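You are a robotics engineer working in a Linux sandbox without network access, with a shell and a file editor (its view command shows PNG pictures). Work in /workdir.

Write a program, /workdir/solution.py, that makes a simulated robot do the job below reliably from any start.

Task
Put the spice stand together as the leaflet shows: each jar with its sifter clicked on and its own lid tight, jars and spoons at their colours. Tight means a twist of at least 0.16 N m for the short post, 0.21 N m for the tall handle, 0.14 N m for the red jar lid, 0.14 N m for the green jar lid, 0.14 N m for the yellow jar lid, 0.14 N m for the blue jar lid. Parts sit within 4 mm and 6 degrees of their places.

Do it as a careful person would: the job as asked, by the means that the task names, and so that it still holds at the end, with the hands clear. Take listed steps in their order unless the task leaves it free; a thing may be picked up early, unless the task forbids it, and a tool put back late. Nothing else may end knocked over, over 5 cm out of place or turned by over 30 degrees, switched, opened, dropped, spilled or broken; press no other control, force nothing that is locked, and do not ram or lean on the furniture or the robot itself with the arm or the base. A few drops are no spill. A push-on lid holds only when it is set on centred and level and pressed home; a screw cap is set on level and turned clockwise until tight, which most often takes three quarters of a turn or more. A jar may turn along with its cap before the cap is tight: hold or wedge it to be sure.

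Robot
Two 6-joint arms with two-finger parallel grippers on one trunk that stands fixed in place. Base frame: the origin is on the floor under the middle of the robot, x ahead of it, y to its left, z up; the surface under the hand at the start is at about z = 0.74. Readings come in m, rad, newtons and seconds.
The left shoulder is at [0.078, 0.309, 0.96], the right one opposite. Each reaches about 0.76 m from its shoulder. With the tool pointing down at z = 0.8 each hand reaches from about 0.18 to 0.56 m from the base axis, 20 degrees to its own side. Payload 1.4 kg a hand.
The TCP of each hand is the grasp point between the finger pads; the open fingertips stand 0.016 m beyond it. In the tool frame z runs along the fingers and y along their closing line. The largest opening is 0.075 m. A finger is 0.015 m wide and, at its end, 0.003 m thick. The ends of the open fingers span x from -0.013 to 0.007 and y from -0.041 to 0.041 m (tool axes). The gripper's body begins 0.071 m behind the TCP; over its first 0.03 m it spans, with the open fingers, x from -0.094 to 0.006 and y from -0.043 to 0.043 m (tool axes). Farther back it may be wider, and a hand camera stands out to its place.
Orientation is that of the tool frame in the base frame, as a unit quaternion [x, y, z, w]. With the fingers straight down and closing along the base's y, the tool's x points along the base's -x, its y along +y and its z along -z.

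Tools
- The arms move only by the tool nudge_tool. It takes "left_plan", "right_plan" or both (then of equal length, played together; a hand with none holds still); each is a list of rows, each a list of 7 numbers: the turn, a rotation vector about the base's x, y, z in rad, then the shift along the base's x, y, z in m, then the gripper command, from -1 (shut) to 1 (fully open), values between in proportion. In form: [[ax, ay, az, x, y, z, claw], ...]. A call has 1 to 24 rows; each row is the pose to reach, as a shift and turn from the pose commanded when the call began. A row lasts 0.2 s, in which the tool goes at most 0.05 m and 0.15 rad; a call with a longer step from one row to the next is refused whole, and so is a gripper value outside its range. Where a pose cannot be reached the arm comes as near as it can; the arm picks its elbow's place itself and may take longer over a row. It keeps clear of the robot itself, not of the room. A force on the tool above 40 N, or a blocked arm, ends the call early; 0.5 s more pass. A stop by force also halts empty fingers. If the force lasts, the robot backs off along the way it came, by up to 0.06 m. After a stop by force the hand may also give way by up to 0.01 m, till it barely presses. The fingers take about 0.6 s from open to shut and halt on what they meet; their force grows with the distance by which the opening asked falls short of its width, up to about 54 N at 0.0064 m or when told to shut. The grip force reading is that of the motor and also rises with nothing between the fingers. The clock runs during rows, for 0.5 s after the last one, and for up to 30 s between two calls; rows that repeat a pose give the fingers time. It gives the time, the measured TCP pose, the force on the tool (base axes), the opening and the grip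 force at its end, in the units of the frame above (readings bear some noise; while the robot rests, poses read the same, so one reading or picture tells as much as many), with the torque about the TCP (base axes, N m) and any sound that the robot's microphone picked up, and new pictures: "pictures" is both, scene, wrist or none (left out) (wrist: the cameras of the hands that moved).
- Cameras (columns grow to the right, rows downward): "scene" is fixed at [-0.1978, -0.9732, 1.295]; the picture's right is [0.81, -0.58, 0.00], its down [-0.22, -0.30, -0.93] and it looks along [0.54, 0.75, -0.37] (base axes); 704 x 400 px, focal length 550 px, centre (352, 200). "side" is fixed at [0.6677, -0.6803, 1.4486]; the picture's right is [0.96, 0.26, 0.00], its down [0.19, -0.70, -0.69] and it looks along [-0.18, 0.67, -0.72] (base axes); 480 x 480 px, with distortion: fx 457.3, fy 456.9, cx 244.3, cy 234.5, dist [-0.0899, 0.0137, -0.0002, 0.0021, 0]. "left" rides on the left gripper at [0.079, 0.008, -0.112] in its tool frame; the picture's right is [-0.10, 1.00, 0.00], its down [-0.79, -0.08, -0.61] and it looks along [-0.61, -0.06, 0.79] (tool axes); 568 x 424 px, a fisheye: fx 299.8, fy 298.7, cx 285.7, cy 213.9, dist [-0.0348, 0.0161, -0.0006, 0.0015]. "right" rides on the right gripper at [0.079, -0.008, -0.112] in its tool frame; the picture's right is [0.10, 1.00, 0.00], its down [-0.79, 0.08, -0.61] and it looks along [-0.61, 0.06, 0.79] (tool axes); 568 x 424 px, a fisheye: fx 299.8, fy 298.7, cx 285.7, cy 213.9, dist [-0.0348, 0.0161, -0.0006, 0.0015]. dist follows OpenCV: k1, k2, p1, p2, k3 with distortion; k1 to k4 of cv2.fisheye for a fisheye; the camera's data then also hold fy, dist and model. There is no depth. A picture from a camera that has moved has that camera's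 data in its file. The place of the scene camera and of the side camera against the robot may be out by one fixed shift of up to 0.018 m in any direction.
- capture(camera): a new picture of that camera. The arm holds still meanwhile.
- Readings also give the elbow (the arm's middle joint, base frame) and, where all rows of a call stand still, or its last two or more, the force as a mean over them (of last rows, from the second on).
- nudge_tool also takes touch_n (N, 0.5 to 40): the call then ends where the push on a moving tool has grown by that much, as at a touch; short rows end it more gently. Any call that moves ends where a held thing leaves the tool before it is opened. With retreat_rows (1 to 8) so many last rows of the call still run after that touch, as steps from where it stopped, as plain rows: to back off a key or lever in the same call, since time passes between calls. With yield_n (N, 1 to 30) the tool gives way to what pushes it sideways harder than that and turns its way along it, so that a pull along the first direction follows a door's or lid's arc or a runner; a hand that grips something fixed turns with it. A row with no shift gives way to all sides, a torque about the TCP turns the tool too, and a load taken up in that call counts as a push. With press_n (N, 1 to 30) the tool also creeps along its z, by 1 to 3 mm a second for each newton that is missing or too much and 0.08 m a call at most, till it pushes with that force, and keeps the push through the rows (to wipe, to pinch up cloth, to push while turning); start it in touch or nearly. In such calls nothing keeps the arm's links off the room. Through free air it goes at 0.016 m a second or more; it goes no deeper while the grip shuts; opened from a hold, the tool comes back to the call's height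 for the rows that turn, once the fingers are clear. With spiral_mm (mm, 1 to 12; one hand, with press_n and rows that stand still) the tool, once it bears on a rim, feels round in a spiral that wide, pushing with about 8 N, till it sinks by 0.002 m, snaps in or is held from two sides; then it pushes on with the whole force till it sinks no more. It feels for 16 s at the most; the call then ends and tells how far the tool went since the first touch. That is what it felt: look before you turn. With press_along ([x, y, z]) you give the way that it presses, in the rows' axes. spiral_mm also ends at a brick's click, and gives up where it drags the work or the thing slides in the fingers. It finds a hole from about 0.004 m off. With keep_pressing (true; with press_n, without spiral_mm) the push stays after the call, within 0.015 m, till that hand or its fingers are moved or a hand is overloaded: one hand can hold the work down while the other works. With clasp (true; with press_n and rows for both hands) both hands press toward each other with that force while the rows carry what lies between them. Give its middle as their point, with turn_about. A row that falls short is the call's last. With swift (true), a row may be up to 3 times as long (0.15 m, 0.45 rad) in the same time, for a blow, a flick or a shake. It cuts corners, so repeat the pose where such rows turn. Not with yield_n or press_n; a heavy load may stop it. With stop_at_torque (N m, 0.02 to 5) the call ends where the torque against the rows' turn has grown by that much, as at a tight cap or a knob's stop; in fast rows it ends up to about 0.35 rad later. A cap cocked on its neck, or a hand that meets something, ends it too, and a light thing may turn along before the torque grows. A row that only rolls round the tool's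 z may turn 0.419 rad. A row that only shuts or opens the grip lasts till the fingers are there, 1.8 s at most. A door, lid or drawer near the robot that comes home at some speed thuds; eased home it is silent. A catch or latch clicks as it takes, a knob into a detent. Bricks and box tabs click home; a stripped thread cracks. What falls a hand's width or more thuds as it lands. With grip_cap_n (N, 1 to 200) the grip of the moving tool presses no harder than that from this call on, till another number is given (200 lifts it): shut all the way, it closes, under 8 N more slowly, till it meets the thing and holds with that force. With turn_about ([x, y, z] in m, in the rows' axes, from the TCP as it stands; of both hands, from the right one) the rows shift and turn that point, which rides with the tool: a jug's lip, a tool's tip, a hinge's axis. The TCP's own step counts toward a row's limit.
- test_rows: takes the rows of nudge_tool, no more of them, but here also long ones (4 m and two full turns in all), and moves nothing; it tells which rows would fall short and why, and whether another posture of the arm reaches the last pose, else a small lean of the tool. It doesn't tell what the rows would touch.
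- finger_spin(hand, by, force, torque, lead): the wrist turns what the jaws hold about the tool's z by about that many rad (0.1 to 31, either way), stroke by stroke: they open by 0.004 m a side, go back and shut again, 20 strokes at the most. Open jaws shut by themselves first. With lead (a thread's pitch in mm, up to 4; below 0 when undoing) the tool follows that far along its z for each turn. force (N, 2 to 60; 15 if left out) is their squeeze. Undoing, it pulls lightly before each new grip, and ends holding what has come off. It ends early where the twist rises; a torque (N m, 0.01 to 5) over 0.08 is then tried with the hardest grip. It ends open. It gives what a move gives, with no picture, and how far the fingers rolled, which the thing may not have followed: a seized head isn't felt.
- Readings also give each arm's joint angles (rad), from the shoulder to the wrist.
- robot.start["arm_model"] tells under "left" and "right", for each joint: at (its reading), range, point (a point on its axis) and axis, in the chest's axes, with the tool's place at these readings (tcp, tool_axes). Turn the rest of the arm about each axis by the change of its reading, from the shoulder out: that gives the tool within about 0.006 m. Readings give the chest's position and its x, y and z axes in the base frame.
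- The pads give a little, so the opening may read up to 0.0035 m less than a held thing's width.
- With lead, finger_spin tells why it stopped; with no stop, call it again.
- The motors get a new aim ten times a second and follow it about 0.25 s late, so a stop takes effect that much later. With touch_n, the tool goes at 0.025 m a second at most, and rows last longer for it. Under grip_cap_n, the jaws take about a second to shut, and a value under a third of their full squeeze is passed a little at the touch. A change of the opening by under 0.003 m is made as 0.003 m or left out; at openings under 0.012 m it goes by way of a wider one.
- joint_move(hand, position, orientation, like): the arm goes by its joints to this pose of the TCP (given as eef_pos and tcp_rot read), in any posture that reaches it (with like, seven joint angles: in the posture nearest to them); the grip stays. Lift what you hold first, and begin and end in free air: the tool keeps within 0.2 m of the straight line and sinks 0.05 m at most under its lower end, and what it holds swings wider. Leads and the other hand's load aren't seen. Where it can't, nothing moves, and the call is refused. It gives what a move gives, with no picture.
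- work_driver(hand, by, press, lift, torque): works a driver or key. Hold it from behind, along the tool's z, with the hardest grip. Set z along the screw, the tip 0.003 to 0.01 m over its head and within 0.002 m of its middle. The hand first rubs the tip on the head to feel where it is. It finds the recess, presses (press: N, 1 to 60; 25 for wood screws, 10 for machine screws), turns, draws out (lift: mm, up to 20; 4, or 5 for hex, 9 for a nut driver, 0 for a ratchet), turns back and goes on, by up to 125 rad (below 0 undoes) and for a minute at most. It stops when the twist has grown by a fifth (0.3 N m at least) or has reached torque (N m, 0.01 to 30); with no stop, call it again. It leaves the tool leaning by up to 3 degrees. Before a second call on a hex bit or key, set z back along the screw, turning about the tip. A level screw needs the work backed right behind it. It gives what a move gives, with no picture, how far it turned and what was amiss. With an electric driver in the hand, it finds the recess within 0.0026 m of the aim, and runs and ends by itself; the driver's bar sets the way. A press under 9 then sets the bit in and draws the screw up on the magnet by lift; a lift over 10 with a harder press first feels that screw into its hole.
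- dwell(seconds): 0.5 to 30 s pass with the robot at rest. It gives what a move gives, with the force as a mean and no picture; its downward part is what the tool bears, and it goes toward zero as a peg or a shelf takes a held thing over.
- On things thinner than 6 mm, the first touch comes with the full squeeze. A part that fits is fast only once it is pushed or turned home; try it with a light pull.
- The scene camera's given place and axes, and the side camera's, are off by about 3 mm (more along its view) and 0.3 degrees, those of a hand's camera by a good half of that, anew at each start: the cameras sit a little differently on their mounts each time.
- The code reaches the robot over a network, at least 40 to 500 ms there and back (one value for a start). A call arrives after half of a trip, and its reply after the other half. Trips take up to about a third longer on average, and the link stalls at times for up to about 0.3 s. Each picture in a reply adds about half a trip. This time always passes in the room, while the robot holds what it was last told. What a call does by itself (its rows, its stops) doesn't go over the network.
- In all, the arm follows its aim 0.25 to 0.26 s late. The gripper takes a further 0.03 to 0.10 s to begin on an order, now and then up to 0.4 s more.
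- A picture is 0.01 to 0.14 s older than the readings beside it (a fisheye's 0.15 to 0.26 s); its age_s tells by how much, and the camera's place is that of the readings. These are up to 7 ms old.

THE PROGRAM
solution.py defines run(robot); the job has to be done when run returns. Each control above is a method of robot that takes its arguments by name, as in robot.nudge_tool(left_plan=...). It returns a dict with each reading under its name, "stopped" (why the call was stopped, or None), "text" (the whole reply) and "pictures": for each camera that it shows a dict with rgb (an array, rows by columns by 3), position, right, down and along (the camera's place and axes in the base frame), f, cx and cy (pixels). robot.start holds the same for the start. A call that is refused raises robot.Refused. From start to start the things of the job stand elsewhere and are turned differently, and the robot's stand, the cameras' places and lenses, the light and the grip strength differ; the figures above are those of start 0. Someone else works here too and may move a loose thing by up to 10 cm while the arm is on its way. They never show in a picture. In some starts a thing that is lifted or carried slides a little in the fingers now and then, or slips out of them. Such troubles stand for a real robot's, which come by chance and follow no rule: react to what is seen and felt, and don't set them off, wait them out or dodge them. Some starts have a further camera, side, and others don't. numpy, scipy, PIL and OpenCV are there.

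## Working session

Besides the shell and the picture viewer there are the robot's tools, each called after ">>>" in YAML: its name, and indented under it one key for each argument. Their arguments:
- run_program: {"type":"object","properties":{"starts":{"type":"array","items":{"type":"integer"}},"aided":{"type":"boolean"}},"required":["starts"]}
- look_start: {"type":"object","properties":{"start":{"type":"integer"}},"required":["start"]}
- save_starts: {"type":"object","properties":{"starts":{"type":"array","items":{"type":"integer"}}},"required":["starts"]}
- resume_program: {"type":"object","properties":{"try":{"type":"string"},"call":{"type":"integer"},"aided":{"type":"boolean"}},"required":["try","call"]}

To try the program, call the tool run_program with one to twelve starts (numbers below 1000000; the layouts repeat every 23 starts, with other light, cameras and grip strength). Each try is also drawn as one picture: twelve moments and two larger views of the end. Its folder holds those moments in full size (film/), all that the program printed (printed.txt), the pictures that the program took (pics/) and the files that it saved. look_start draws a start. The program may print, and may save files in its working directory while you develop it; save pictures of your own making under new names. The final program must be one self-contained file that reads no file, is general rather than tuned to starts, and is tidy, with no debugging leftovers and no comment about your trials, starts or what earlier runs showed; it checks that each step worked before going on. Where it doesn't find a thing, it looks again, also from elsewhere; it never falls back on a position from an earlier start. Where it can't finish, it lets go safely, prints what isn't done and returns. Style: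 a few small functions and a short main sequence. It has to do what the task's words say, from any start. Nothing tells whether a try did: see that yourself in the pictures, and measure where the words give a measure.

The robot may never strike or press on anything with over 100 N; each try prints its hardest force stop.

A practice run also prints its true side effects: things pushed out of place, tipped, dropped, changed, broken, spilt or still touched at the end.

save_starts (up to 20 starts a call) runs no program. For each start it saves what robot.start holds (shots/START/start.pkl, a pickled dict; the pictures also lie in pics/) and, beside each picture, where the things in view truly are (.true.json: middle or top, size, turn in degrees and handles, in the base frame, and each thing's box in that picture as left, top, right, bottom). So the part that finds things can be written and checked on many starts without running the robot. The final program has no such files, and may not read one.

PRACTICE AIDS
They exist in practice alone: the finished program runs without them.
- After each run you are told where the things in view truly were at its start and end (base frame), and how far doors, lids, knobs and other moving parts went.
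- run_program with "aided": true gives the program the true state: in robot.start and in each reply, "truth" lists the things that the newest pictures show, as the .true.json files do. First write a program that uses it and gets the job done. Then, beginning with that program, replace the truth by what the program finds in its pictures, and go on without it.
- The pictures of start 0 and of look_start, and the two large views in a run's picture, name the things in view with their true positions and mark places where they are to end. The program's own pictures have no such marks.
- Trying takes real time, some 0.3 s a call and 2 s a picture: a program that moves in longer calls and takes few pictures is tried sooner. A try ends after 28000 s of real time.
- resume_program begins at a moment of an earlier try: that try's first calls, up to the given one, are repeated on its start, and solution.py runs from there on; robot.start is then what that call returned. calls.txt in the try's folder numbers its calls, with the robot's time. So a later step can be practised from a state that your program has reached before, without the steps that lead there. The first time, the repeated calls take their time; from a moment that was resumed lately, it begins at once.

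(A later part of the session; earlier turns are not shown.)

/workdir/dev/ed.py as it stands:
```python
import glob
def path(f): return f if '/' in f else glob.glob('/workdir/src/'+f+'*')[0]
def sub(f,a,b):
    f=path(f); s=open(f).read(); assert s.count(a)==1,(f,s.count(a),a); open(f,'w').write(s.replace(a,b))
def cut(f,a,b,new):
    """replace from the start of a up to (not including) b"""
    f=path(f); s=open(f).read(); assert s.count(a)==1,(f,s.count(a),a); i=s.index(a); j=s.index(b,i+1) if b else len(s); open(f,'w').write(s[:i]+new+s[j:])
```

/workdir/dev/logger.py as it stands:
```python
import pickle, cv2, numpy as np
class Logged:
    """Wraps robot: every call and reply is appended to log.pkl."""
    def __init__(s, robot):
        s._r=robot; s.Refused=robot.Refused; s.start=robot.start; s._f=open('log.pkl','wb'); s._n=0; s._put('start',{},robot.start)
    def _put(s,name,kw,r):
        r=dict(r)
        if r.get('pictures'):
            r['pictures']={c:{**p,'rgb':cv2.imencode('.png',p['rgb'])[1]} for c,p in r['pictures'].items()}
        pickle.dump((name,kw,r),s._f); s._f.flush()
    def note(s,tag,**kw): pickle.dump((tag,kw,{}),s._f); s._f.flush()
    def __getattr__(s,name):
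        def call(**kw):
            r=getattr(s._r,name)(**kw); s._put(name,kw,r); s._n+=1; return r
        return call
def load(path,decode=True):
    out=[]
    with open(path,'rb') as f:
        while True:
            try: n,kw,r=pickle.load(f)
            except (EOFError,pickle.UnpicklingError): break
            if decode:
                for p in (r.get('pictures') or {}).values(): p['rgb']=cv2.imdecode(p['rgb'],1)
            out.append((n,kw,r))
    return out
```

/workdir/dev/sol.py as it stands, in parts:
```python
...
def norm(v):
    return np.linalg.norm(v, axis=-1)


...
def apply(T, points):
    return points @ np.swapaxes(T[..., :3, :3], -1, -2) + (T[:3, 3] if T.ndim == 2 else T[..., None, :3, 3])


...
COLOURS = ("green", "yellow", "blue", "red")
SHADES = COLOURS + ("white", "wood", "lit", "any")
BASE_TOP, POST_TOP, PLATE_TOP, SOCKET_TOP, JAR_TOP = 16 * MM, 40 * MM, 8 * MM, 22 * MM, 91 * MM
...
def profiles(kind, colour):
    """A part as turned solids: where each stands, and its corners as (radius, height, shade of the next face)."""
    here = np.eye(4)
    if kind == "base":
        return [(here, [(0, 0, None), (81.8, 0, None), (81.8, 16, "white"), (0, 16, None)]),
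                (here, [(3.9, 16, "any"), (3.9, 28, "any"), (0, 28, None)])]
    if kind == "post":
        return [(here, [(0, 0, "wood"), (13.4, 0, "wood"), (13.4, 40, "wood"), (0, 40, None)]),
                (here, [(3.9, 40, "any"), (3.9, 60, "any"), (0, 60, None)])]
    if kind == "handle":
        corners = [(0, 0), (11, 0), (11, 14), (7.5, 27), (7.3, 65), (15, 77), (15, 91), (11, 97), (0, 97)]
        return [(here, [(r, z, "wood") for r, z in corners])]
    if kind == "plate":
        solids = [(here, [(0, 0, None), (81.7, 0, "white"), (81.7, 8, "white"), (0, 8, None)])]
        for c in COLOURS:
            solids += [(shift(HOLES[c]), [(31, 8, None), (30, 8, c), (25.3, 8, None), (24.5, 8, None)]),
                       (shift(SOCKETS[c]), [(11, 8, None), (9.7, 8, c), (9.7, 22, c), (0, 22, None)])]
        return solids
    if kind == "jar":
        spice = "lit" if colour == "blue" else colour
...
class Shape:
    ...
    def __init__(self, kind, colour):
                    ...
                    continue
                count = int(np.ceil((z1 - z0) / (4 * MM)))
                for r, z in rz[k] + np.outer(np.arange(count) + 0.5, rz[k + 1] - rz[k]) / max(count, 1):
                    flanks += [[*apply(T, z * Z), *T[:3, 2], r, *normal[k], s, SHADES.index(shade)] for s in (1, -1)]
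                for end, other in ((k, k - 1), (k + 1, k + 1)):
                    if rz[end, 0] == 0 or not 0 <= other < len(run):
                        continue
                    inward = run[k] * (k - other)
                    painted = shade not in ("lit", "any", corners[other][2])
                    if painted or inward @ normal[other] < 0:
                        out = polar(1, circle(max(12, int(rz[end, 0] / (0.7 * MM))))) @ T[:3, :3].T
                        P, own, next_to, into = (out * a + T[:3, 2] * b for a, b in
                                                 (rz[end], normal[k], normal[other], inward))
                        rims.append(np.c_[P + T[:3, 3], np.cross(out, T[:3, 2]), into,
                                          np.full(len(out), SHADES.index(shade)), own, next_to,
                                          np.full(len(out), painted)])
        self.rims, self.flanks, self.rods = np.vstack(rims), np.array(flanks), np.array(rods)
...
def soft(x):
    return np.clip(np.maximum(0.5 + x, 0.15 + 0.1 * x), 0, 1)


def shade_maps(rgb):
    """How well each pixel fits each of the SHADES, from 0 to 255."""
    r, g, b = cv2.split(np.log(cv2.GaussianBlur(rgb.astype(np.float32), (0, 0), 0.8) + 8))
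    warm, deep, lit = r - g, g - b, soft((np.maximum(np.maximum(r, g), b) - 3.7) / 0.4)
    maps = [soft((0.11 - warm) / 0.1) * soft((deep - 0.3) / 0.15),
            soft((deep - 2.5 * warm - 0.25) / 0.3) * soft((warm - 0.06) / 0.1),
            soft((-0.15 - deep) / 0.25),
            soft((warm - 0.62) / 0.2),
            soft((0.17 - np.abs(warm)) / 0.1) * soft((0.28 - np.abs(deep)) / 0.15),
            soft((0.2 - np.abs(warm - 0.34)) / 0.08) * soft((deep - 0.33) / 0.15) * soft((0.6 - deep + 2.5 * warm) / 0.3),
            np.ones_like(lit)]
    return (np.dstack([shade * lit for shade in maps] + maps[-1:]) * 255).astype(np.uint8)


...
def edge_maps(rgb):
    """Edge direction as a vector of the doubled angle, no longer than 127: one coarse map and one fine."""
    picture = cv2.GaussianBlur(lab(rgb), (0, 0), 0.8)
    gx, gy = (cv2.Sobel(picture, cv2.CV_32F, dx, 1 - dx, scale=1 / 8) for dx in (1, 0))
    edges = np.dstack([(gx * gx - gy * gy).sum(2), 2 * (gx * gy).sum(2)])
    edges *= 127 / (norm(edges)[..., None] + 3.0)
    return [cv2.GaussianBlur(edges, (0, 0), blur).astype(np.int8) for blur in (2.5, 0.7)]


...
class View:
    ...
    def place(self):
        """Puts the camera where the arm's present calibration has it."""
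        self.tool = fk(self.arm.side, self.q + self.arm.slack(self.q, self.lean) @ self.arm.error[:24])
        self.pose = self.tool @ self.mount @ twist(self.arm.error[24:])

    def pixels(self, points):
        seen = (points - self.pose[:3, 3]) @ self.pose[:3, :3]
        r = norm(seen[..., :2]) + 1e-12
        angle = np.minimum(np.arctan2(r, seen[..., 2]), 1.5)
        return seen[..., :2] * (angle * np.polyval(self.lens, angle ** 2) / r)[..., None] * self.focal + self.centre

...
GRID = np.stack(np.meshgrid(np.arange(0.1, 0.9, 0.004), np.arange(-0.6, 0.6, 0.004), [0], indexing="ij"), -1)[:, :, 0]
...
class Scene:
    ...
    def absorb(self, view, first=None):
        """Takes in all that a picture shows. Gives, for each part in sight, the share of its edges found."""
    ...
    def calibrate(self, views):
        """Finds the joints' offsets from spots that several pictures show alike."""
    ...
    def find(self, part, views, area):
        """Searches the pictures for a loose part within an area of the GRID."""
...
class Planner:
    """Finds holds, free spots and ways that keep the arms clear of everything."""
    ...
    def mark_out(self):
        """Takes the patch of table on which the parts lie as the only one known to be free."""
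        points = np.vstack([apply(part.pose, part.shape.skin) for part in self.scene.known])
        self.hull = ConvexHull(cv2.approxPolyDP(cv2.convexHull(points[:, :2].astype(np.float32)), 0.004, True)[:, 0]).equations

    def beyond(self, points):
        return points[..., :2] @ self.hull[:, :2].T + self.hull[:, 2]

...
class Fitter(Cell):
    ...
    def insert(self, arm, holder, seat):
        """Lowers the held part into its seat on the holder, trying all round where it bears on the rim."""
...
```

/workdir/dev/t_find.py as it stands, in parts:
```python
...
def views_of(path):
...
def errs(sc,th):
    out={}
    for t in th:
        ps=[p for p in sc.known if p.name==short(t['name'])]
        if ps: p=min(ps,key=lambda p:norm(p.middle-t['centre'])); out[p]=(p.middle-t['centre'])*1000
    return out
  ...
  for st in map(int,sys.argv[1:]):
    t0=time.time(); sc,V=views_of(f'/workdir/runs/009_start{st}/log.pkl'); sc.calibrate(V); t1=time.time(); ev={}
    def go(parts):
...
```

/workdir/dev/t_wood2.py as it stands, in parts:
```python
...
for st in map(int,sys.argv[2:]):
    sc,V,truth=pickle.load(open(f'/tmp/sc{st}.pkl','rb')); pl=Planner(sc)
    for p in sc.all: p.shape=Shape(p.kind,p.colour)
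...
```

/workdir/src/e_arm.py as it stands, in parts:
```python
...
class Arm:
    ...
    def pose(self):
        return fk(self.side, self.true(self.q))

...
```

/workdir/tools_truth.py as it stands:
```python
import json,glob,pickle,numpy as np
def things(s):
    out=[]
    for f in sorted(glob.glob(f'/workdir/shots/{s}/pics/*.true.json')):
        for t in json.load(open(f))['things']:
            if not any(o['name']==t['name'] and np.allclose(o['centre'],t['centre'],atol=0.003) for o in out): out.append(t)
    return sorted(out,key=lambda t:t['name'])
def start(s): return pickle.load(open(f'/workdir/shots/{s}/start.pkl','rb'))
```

View /workdir/pics/a.jpg

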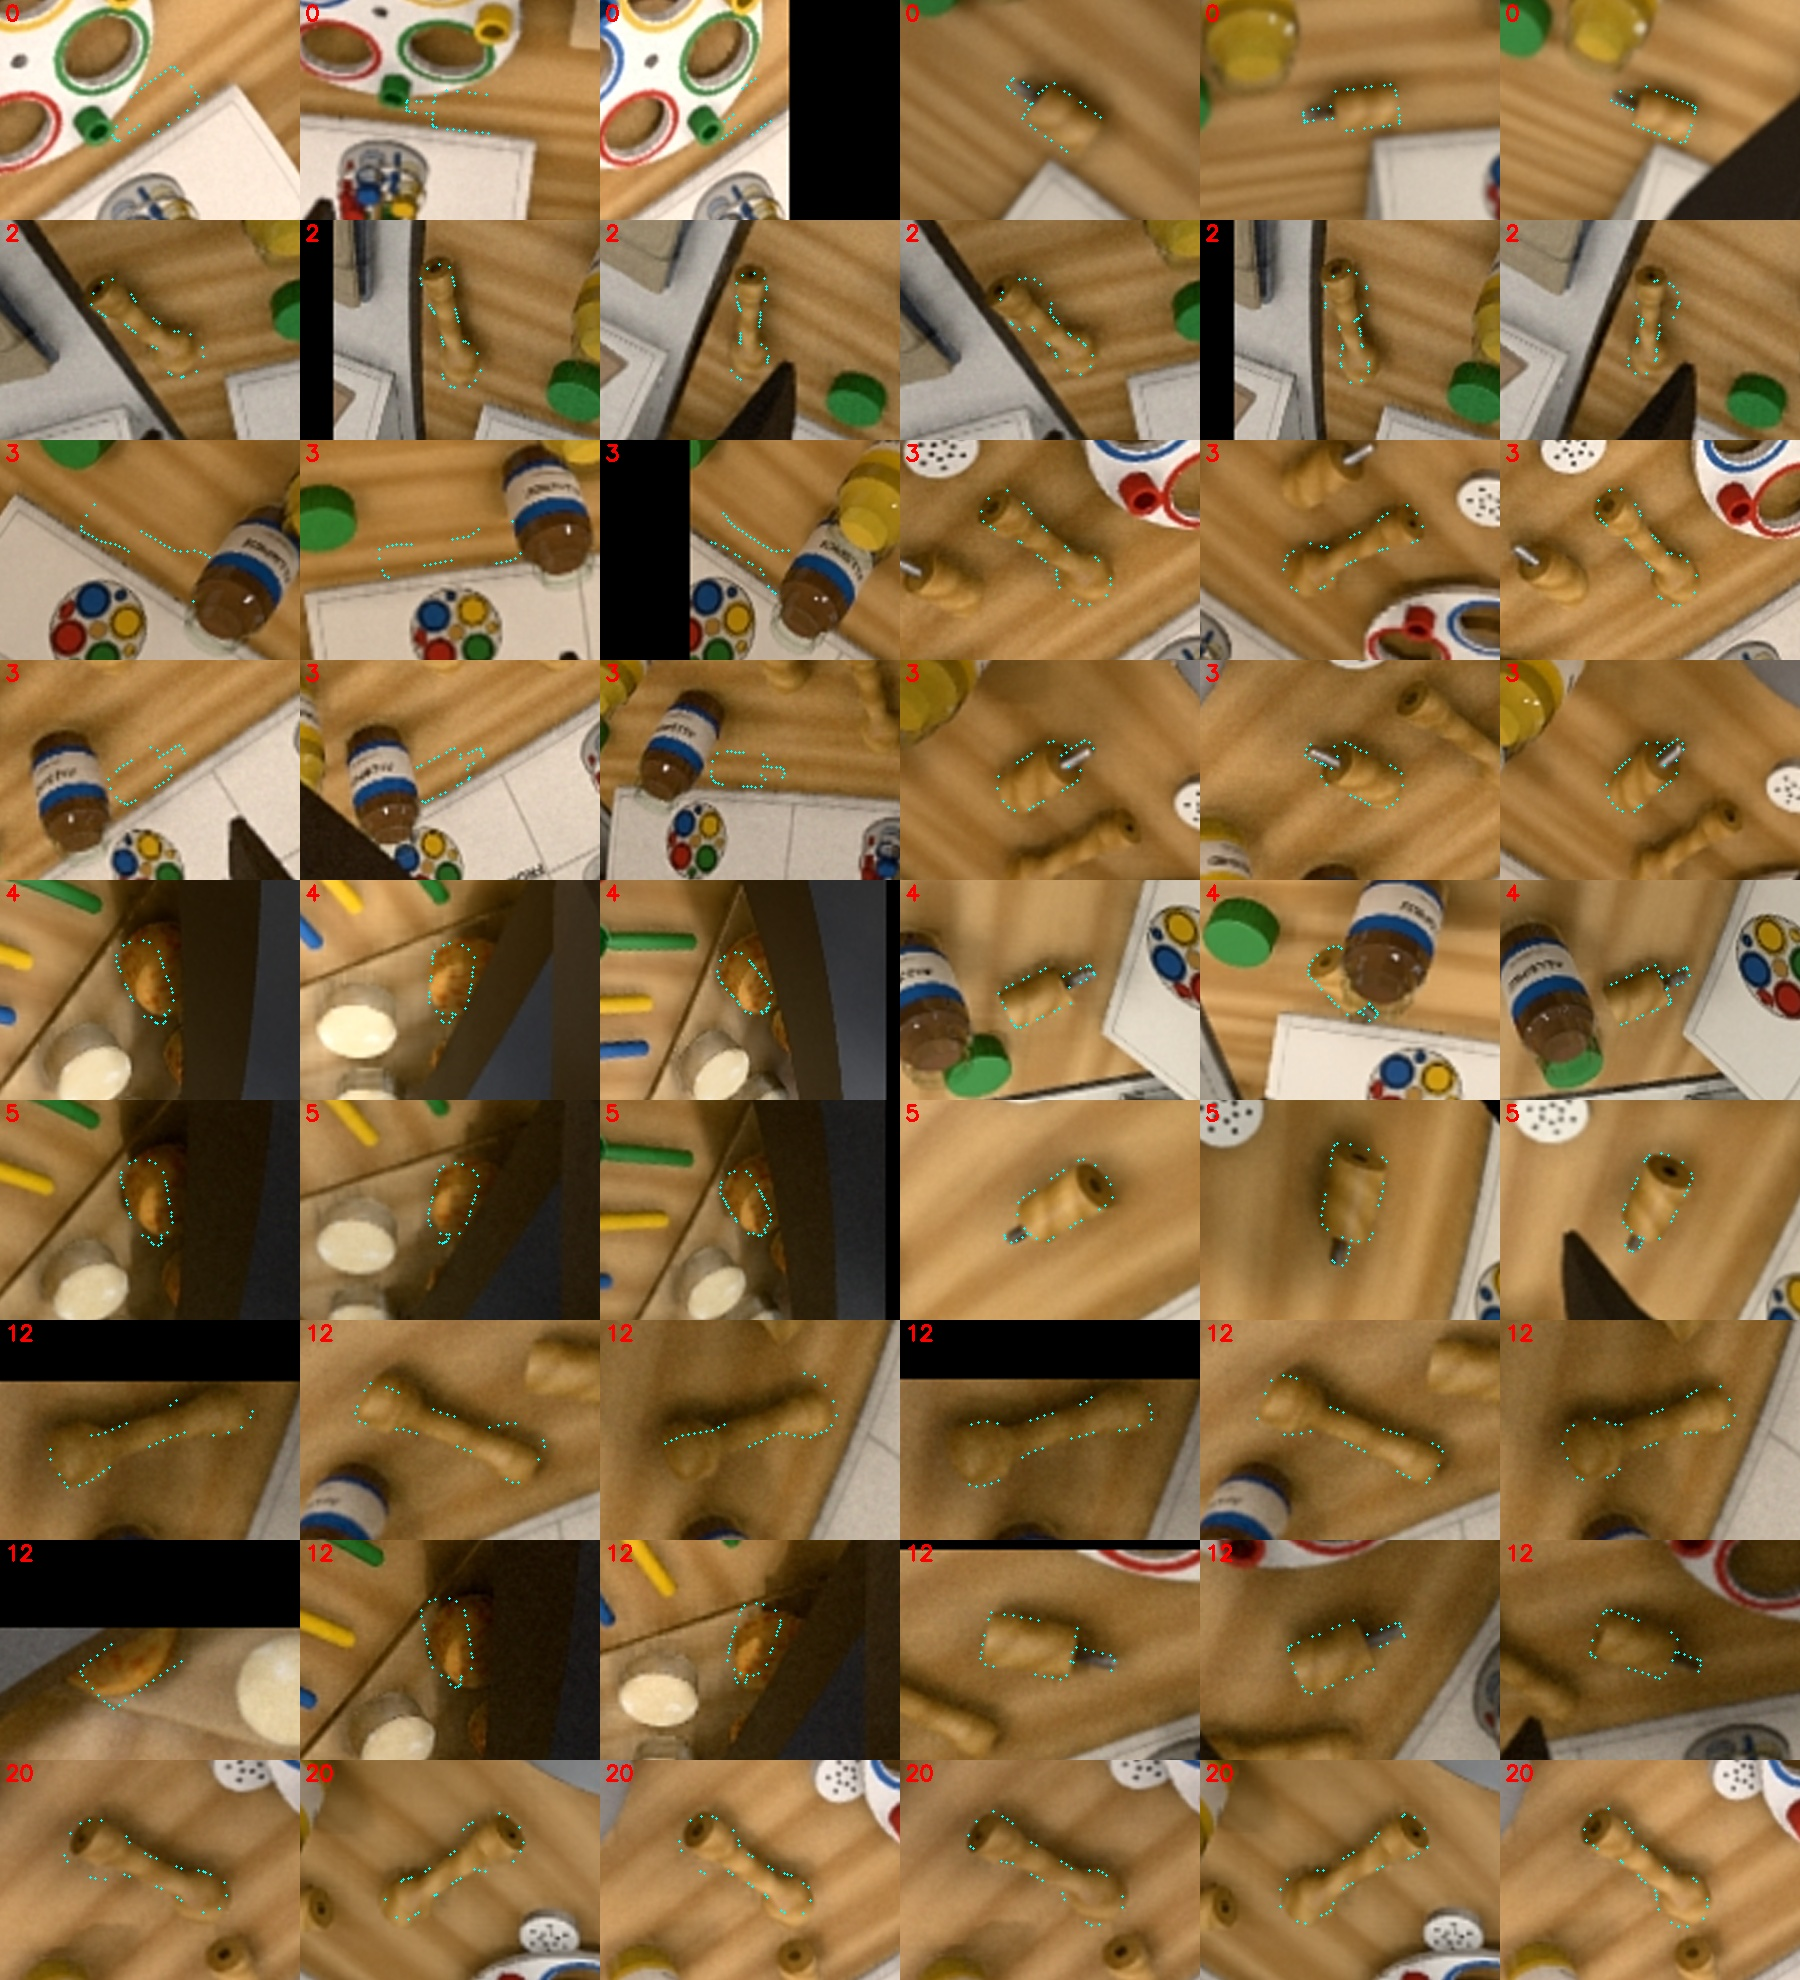

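```bash
cd /workdir && python3 - <<'E' && python3 build.py
import sys; sys.path.insert(0,'dev')
from ed import *
sub('b_','("white", "wood", "lit", "any")','("white", "wood", "lit", "steel")')
sub('b_','[(3.9, 16, "any"), (3.9, 28, "any"),','[(3.9, 16, "steel"), (3.9, 28, "steel"),')
sub('b_','[(3.9, 40, "any"), (3.9, 60, "any"),','[(3.9, 40, "steel"), (3.9, 60, "steel"),')
sub('b_','[(0, 0, "wood"), (13.4, 0, "wood")','[(0, 0, "steel"), (4.2, 0, "wood"), (13.4, 0, "wood")')
sub('b_','corners = [(0, 0), (11, 0),','corners = [(4.2, 0), (11, 0),')
sub('b_','[(here, [(r, z, "wood") for r, z in corners])]','[(here, [(0, 0, "steel")] + [(r, z, "wood") for r, z in corners])]')
sub('b_','shade not in ("lit", "any", corners[other][2])','shade not in ("lit", corners[other][2])')
sub('b_','[(3.9, 16, "steel"), (3.9, 28, "steel"),','[(3.9, 16, "steel"), (3.9, 28, "steel"),')
sub('c_','''    return (np.dstack([shade * lit for shade in maps] + maps[-1:]) * 255).astype(np.uint8)''','''    steel = np.maximum(soft((0.5 - deep) / 0.2), 1 - lit)
    return (np.dstack([shade * lit for shade in maps] + [steel]) * 255).astype(np.uint8)''')
sub('c_','''    edges *= 127 / (norm(edges)[..., None] + 3.0)
''','''    edges *= 127 / (norm(edges)[..., None] + 3.0)
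    edges = np.clip(edges - cv2.blur(edges, (41, 41)), -127, 127)
''')
sub('c_','''"""Edge direction as a vector of the doubled angle, no longer than 127: one coarse map and one fine."""''','''"""Edge direction as a vector of the doubled angle, less the grain around it: one coarse map and one fine."""''')
E
(python3 dev/t_wood2.py a 0 2 3 4 5 11 > /tmp/a.txt 2>&1 &  python3 dev/t_wood2.py b 12 14 16 20 21 22 >/tmp/b.txt 2>&1; wait); cat /tmp/a.txt /tmp/b.txt
```

```text
0 | handle ev 0.33 alt 0.29 true 0.29 off 4 ang 5 (1.3s) | post ev 0.32 alt 0.00 true 0.33 off 5 ang 2 (1.4s)
2 | handle ev 0.33 alt 0.00 true 0.33 off 13 ang 0 (1.2s) | post ev 0.24 alt 0.19 true 0.25 off 6 ang 6 (1.4s)
3 | handle ev 0.32 alt 0.00 true 0.28 off 2 ang 4 (1.3s) | post ev 0.38 alt 0.00 true 0.38 off 1 ang 0 (1.3s)
4 | handle ev 0.42 alt 0.00 true 0.37 off 0 ang 2 (1.3s) | post ev 0.38 alt 0.32 true 0.37 off 1 ang 1 (1.3s)
5 | handle ev 0.49 alt 0.00 true 0.43 off 1 ang 1 (1.3s) | post ev 0.35 alt 0.32 true 0.34 off 1 ang 0 (1.3s)
11 | handle ev 0.50 alt 0.38 true 0.51 off 1 ang 1 (1.3s) | post ev 0.37 alt 0.26 true 0.37 off 0 ang 1 (1.4s)
12 | handle ev 0.38 alt 0.00 true 0.36 off 2 ang 2 (1.3s) | post ev 0.26 alt 0.26 true 0.33 off 388 ang 167 (1.4s)
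14 | handle ev 0.48 alt 0.00 true 0.41 off 1 ang 3 (1.3s) | post ev 0.43 alt 0.00 true 0.44 off 1 ang 0 (1.5s)
16 | handle ev 0.38 alt 0.00 true 0.31 off 3 ang 6 (1.3s) | post ev 0.40 alt 0.18 true 0.41 off 1 ang 2 (1.4s)
20 | handle ev 0.38 alt 0.00 true 0.32 off 1 ang 172 (1.4s) | post ev 0.34 alt 0.00 true 0.36 off 22 ang 178 (1.4s)
21 | handle ev 0.42 alt 0.27 true 0.30 off 1 ang 4 (1.3s) | post ev 0.44 alt 0.00 true 0.47 off 3 ang 1 (1.4s)
22 | handle ev 0.40 alt 0.00 true 0.47 off 6 ang 1 (1.3s) | post ev 0.43 alt 0.00 true 0.48 off 6 ang 3 (1.5s)
```

```bash
cd /workdir && cat > dev/t_all.py <<'E'
from t_find import *
for st in map(int,sys.argv[1:]):
    t0=time.time(); sc,V=views_of(f'/workdir/runs/009_start{st}/log.pkl'); sc.calibrate(V); pl=Planner(sc); ev={}
    for parts in (sc.all[:10],sc.spoons,sc.sifters):
        for p in parts:
            e=sc.find(p,V,pl.beyond(GRID).max(-1)<(.03 if p.kind=='sifter' else 1)); ev[p]=(e,max([f[0] for f in sc.found if norm(f[1][:3,3]-p.pose[:3,3])>.02]+[0]))
            if e<.25: p.parent=None
        S=[sc.absorb(v) for v in V]; pl.mark_out()
    keep={p:p.parent for p in ev}
    E=errs(sc,things(st)); m=np.median(list(E.values()),0)
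    print(st,'%.0fs'%(time.time()-t0),' '.join('%s %d/%d%s'%(p.name[0]+p.kind[:2],ev[p][0]*100,np.median([s[p] for s in S if p in s] or [0])*100,' OFF%.0f'%norm(E[p]-m) if p in E and norm(E[p]-m)>12 else '') for p in ev),flush=True)
E
(python3 dev/t_all.py 0 2 3 4 5 11 > /tmp/a.txt 2>&1 &  python3 dev/t_all.py 12 14 16 20 21 22 >/tmp/b.txt 2>&1; wait); cat /tmp/a.txt /tmp/b.txt
```

```text
0 30s bba 48/92 ppl 46/84 gli 74/100 yli 44/100 bli 71/100 rli 79/100 gja 46/71 yja 48/72 bja 42/65 rja 43/62 gsp 58/95 ysp 49/90 bsp 50/94 rsp 53/97 ssi 85/87 ssi 83/93 ssi 79/80 ssi 73/94
2 30s bba 53/94 ppl 58/90 gli 90/100 yli 68/91 bli 73/100 rli 85/100 gja 49/76 yja 62/81 bja 46/71 rja 45/71 gsp 57/95 ysp 44/89 bsp 19/0 rsp 56/97 ssi 88/90 ssi 84/90 ssi 83/90 ssi 83/90
3 28s bba 67/94 ppl 49/84 gli 89/100 yli 71/92 bli 72/100 rli 68/100 gja 50/72 yja 61/82 bja 54/64 rja 57/76 gsp 61/96 ysp 50/88 bsp 56/95 rsp 62/96 ssi 82/93 ssi 77/80 ssi 77/68 ssi 75/80
4 28s bba 60/95 ppl 59/90 gli 73/100 yli 47/92 bli 72/100 rli 74/100 gja 48/75 yja 52/78 bja 50/70 rja 50/71 gsp 62/90 ysp 58/85 bsp 58/95 rsp 66/88 ssi 86/90 ssi 85/90 ssi 84/90 ssi 83/90
5 40s bba 65/94 ppl 64/87 gli 78/100 yli 68/95 bli 77/100 rli 86/100 gja 47/74 yja 55/79 bja 55/69 rja 51/70 gsp 61/89 ysp 55/87 bsp 58/92 rsp 63/94 ssi 84/89 ssi 83/90 ssi 83/86 ssi 82/86
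11 19s bba 54/94 ppl 55/90 gli 81/100 yli 61/94 bli 80/100 rli 66/96 gja 46/72 yja 46/77 bja 47/70 rja 50/75 gsp 57/91 ysp 22/0 bsp 47/0 rsp 61/89 ssi 84/82 ssi 83/79 ssi 78/80 ssi 70/92
12 31s bba 58/96 ppl 63/89 gli 86/100 yli 67/88 bli 74/100 rli 82/100 gja 44/70 yja 57/76 bja 53/72 rja 49/74 gsp 63/89 ysp 57/87 bsp 59/95 rsp 61/88 ssi 82/77 ssi 82/77 ssi 79/71 ssi 68/89
14 30s bba 48/93 ppl 47/82 gli 79/97 yli 48/96 bli 76/100 rli 83/100 gja 45/74 yja 54/77 bja 55/67 rja 46/71 gsp 62/95 ysp 56/89 bsp 56/94 rsp 62/96 ssi 86/85 ssi 85/93 ssi 83/95 ssi 79/83
16 28s bba 60/96 ppl 57/87 gli 56/100 yli 48/100 bli 57/95 rli 71/100 gja 34/72 yja 35/80 bja 39/66 rja 42/71 gsp 32/96 ysp 17/0 bsp 27/91 rsp 30/92 ssi 85/85 ssi 76/54 OFF73 ssi 56/79 ssi 68/71
20 28s bba 62/95 ppl 47/82 gli 81/100 yli 63/90 bli 79/100 rli 85/100 gja 57/71 yja 58/81 bja 50/75 rja 57/70 gsp 48/96 ysp 44/87 bsp 43/96 rsp 48/97 ssi 80/90 ssi 79/91 ssi 77/93 ssi 71/92
21 39s bba 61/95 ppl 57/83 gli 82/100 yli 59/100 bli 71/100 rli 70/97 gja 47/72 yja 50/79 bja 52/72 rja 47/68 gsp 59/94 ysp 42/89 bsp 6/0 rsp 59/97 ssi 85/96 ssi 85/77 ssi 83/88 ssi 58/50
22 20s bba 62/97 ppl 62/85 gli 66/100 yli 43/97 bli 38/98 rli 77/100 gja 50/79 yja 48/78 bja 52/70 rja 55/75 gsp 51/93 ysp 42/93 bsp 37/91 rsp 35/90 ssi 79/95 ssi 75/72 ssi 70/68 ssi 32/39
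```

```bash
cd /workdir && cat > dev/t_top.py <<'E'
from t_find import *
import pickle
G=np.stack(np.meshgrid(np.arange(0.85,0.1,-0.0016),np.arange(0.5,-0.5,-0.0016),[0.74],indexing="ij"),-1)[:,:,0]
ims=[]
for st in map(int,sys.argv[1:]):
    sc,V,truth=pickle.load(open(f'/tmp/sc{st}.pkl','rb')); tot=0; W=0
    for v in V:
        v.place(); free=(v.rgb.max(2)>45).astype(np.uint8); free[int(.62*len(free)):]=0
        for o in sc.jars:
            cv2.fillConvexPoly(free,cv2.convexHull(v.pixels(apply(o.pose,o.shape.skin)).astype(np.int32)),0)
        px=v.pixels(G).astype(np.float32); w=cv2.remap(cv2.erode(free,np.ones((7,7))),px,None,cv2.INTER_NEAREST)*(norm(G-v.pose[:3,3])/.3)**-6
        tot=tot+w[...,None]*cv2.remap(v.rgb,px,None,cv2.INTER_LINEAR); W=W+w
    ims.append(cv2.putText((tot/(W[...,None]+1e-4))[...,::-1].astype(np.uint8).copy(),str(st),(5,25),0,.9,(0,0,255),2))
cv2.imwrite('/workdir/pics/a.jpg',np.vstack([np.hstack(ims[i:i+3]) for i in range(0,len(ims),3)]))
E
python3 dev/t_top.py 2 11 16 21 22 4 0 14 20
```

```text
(no output)
```

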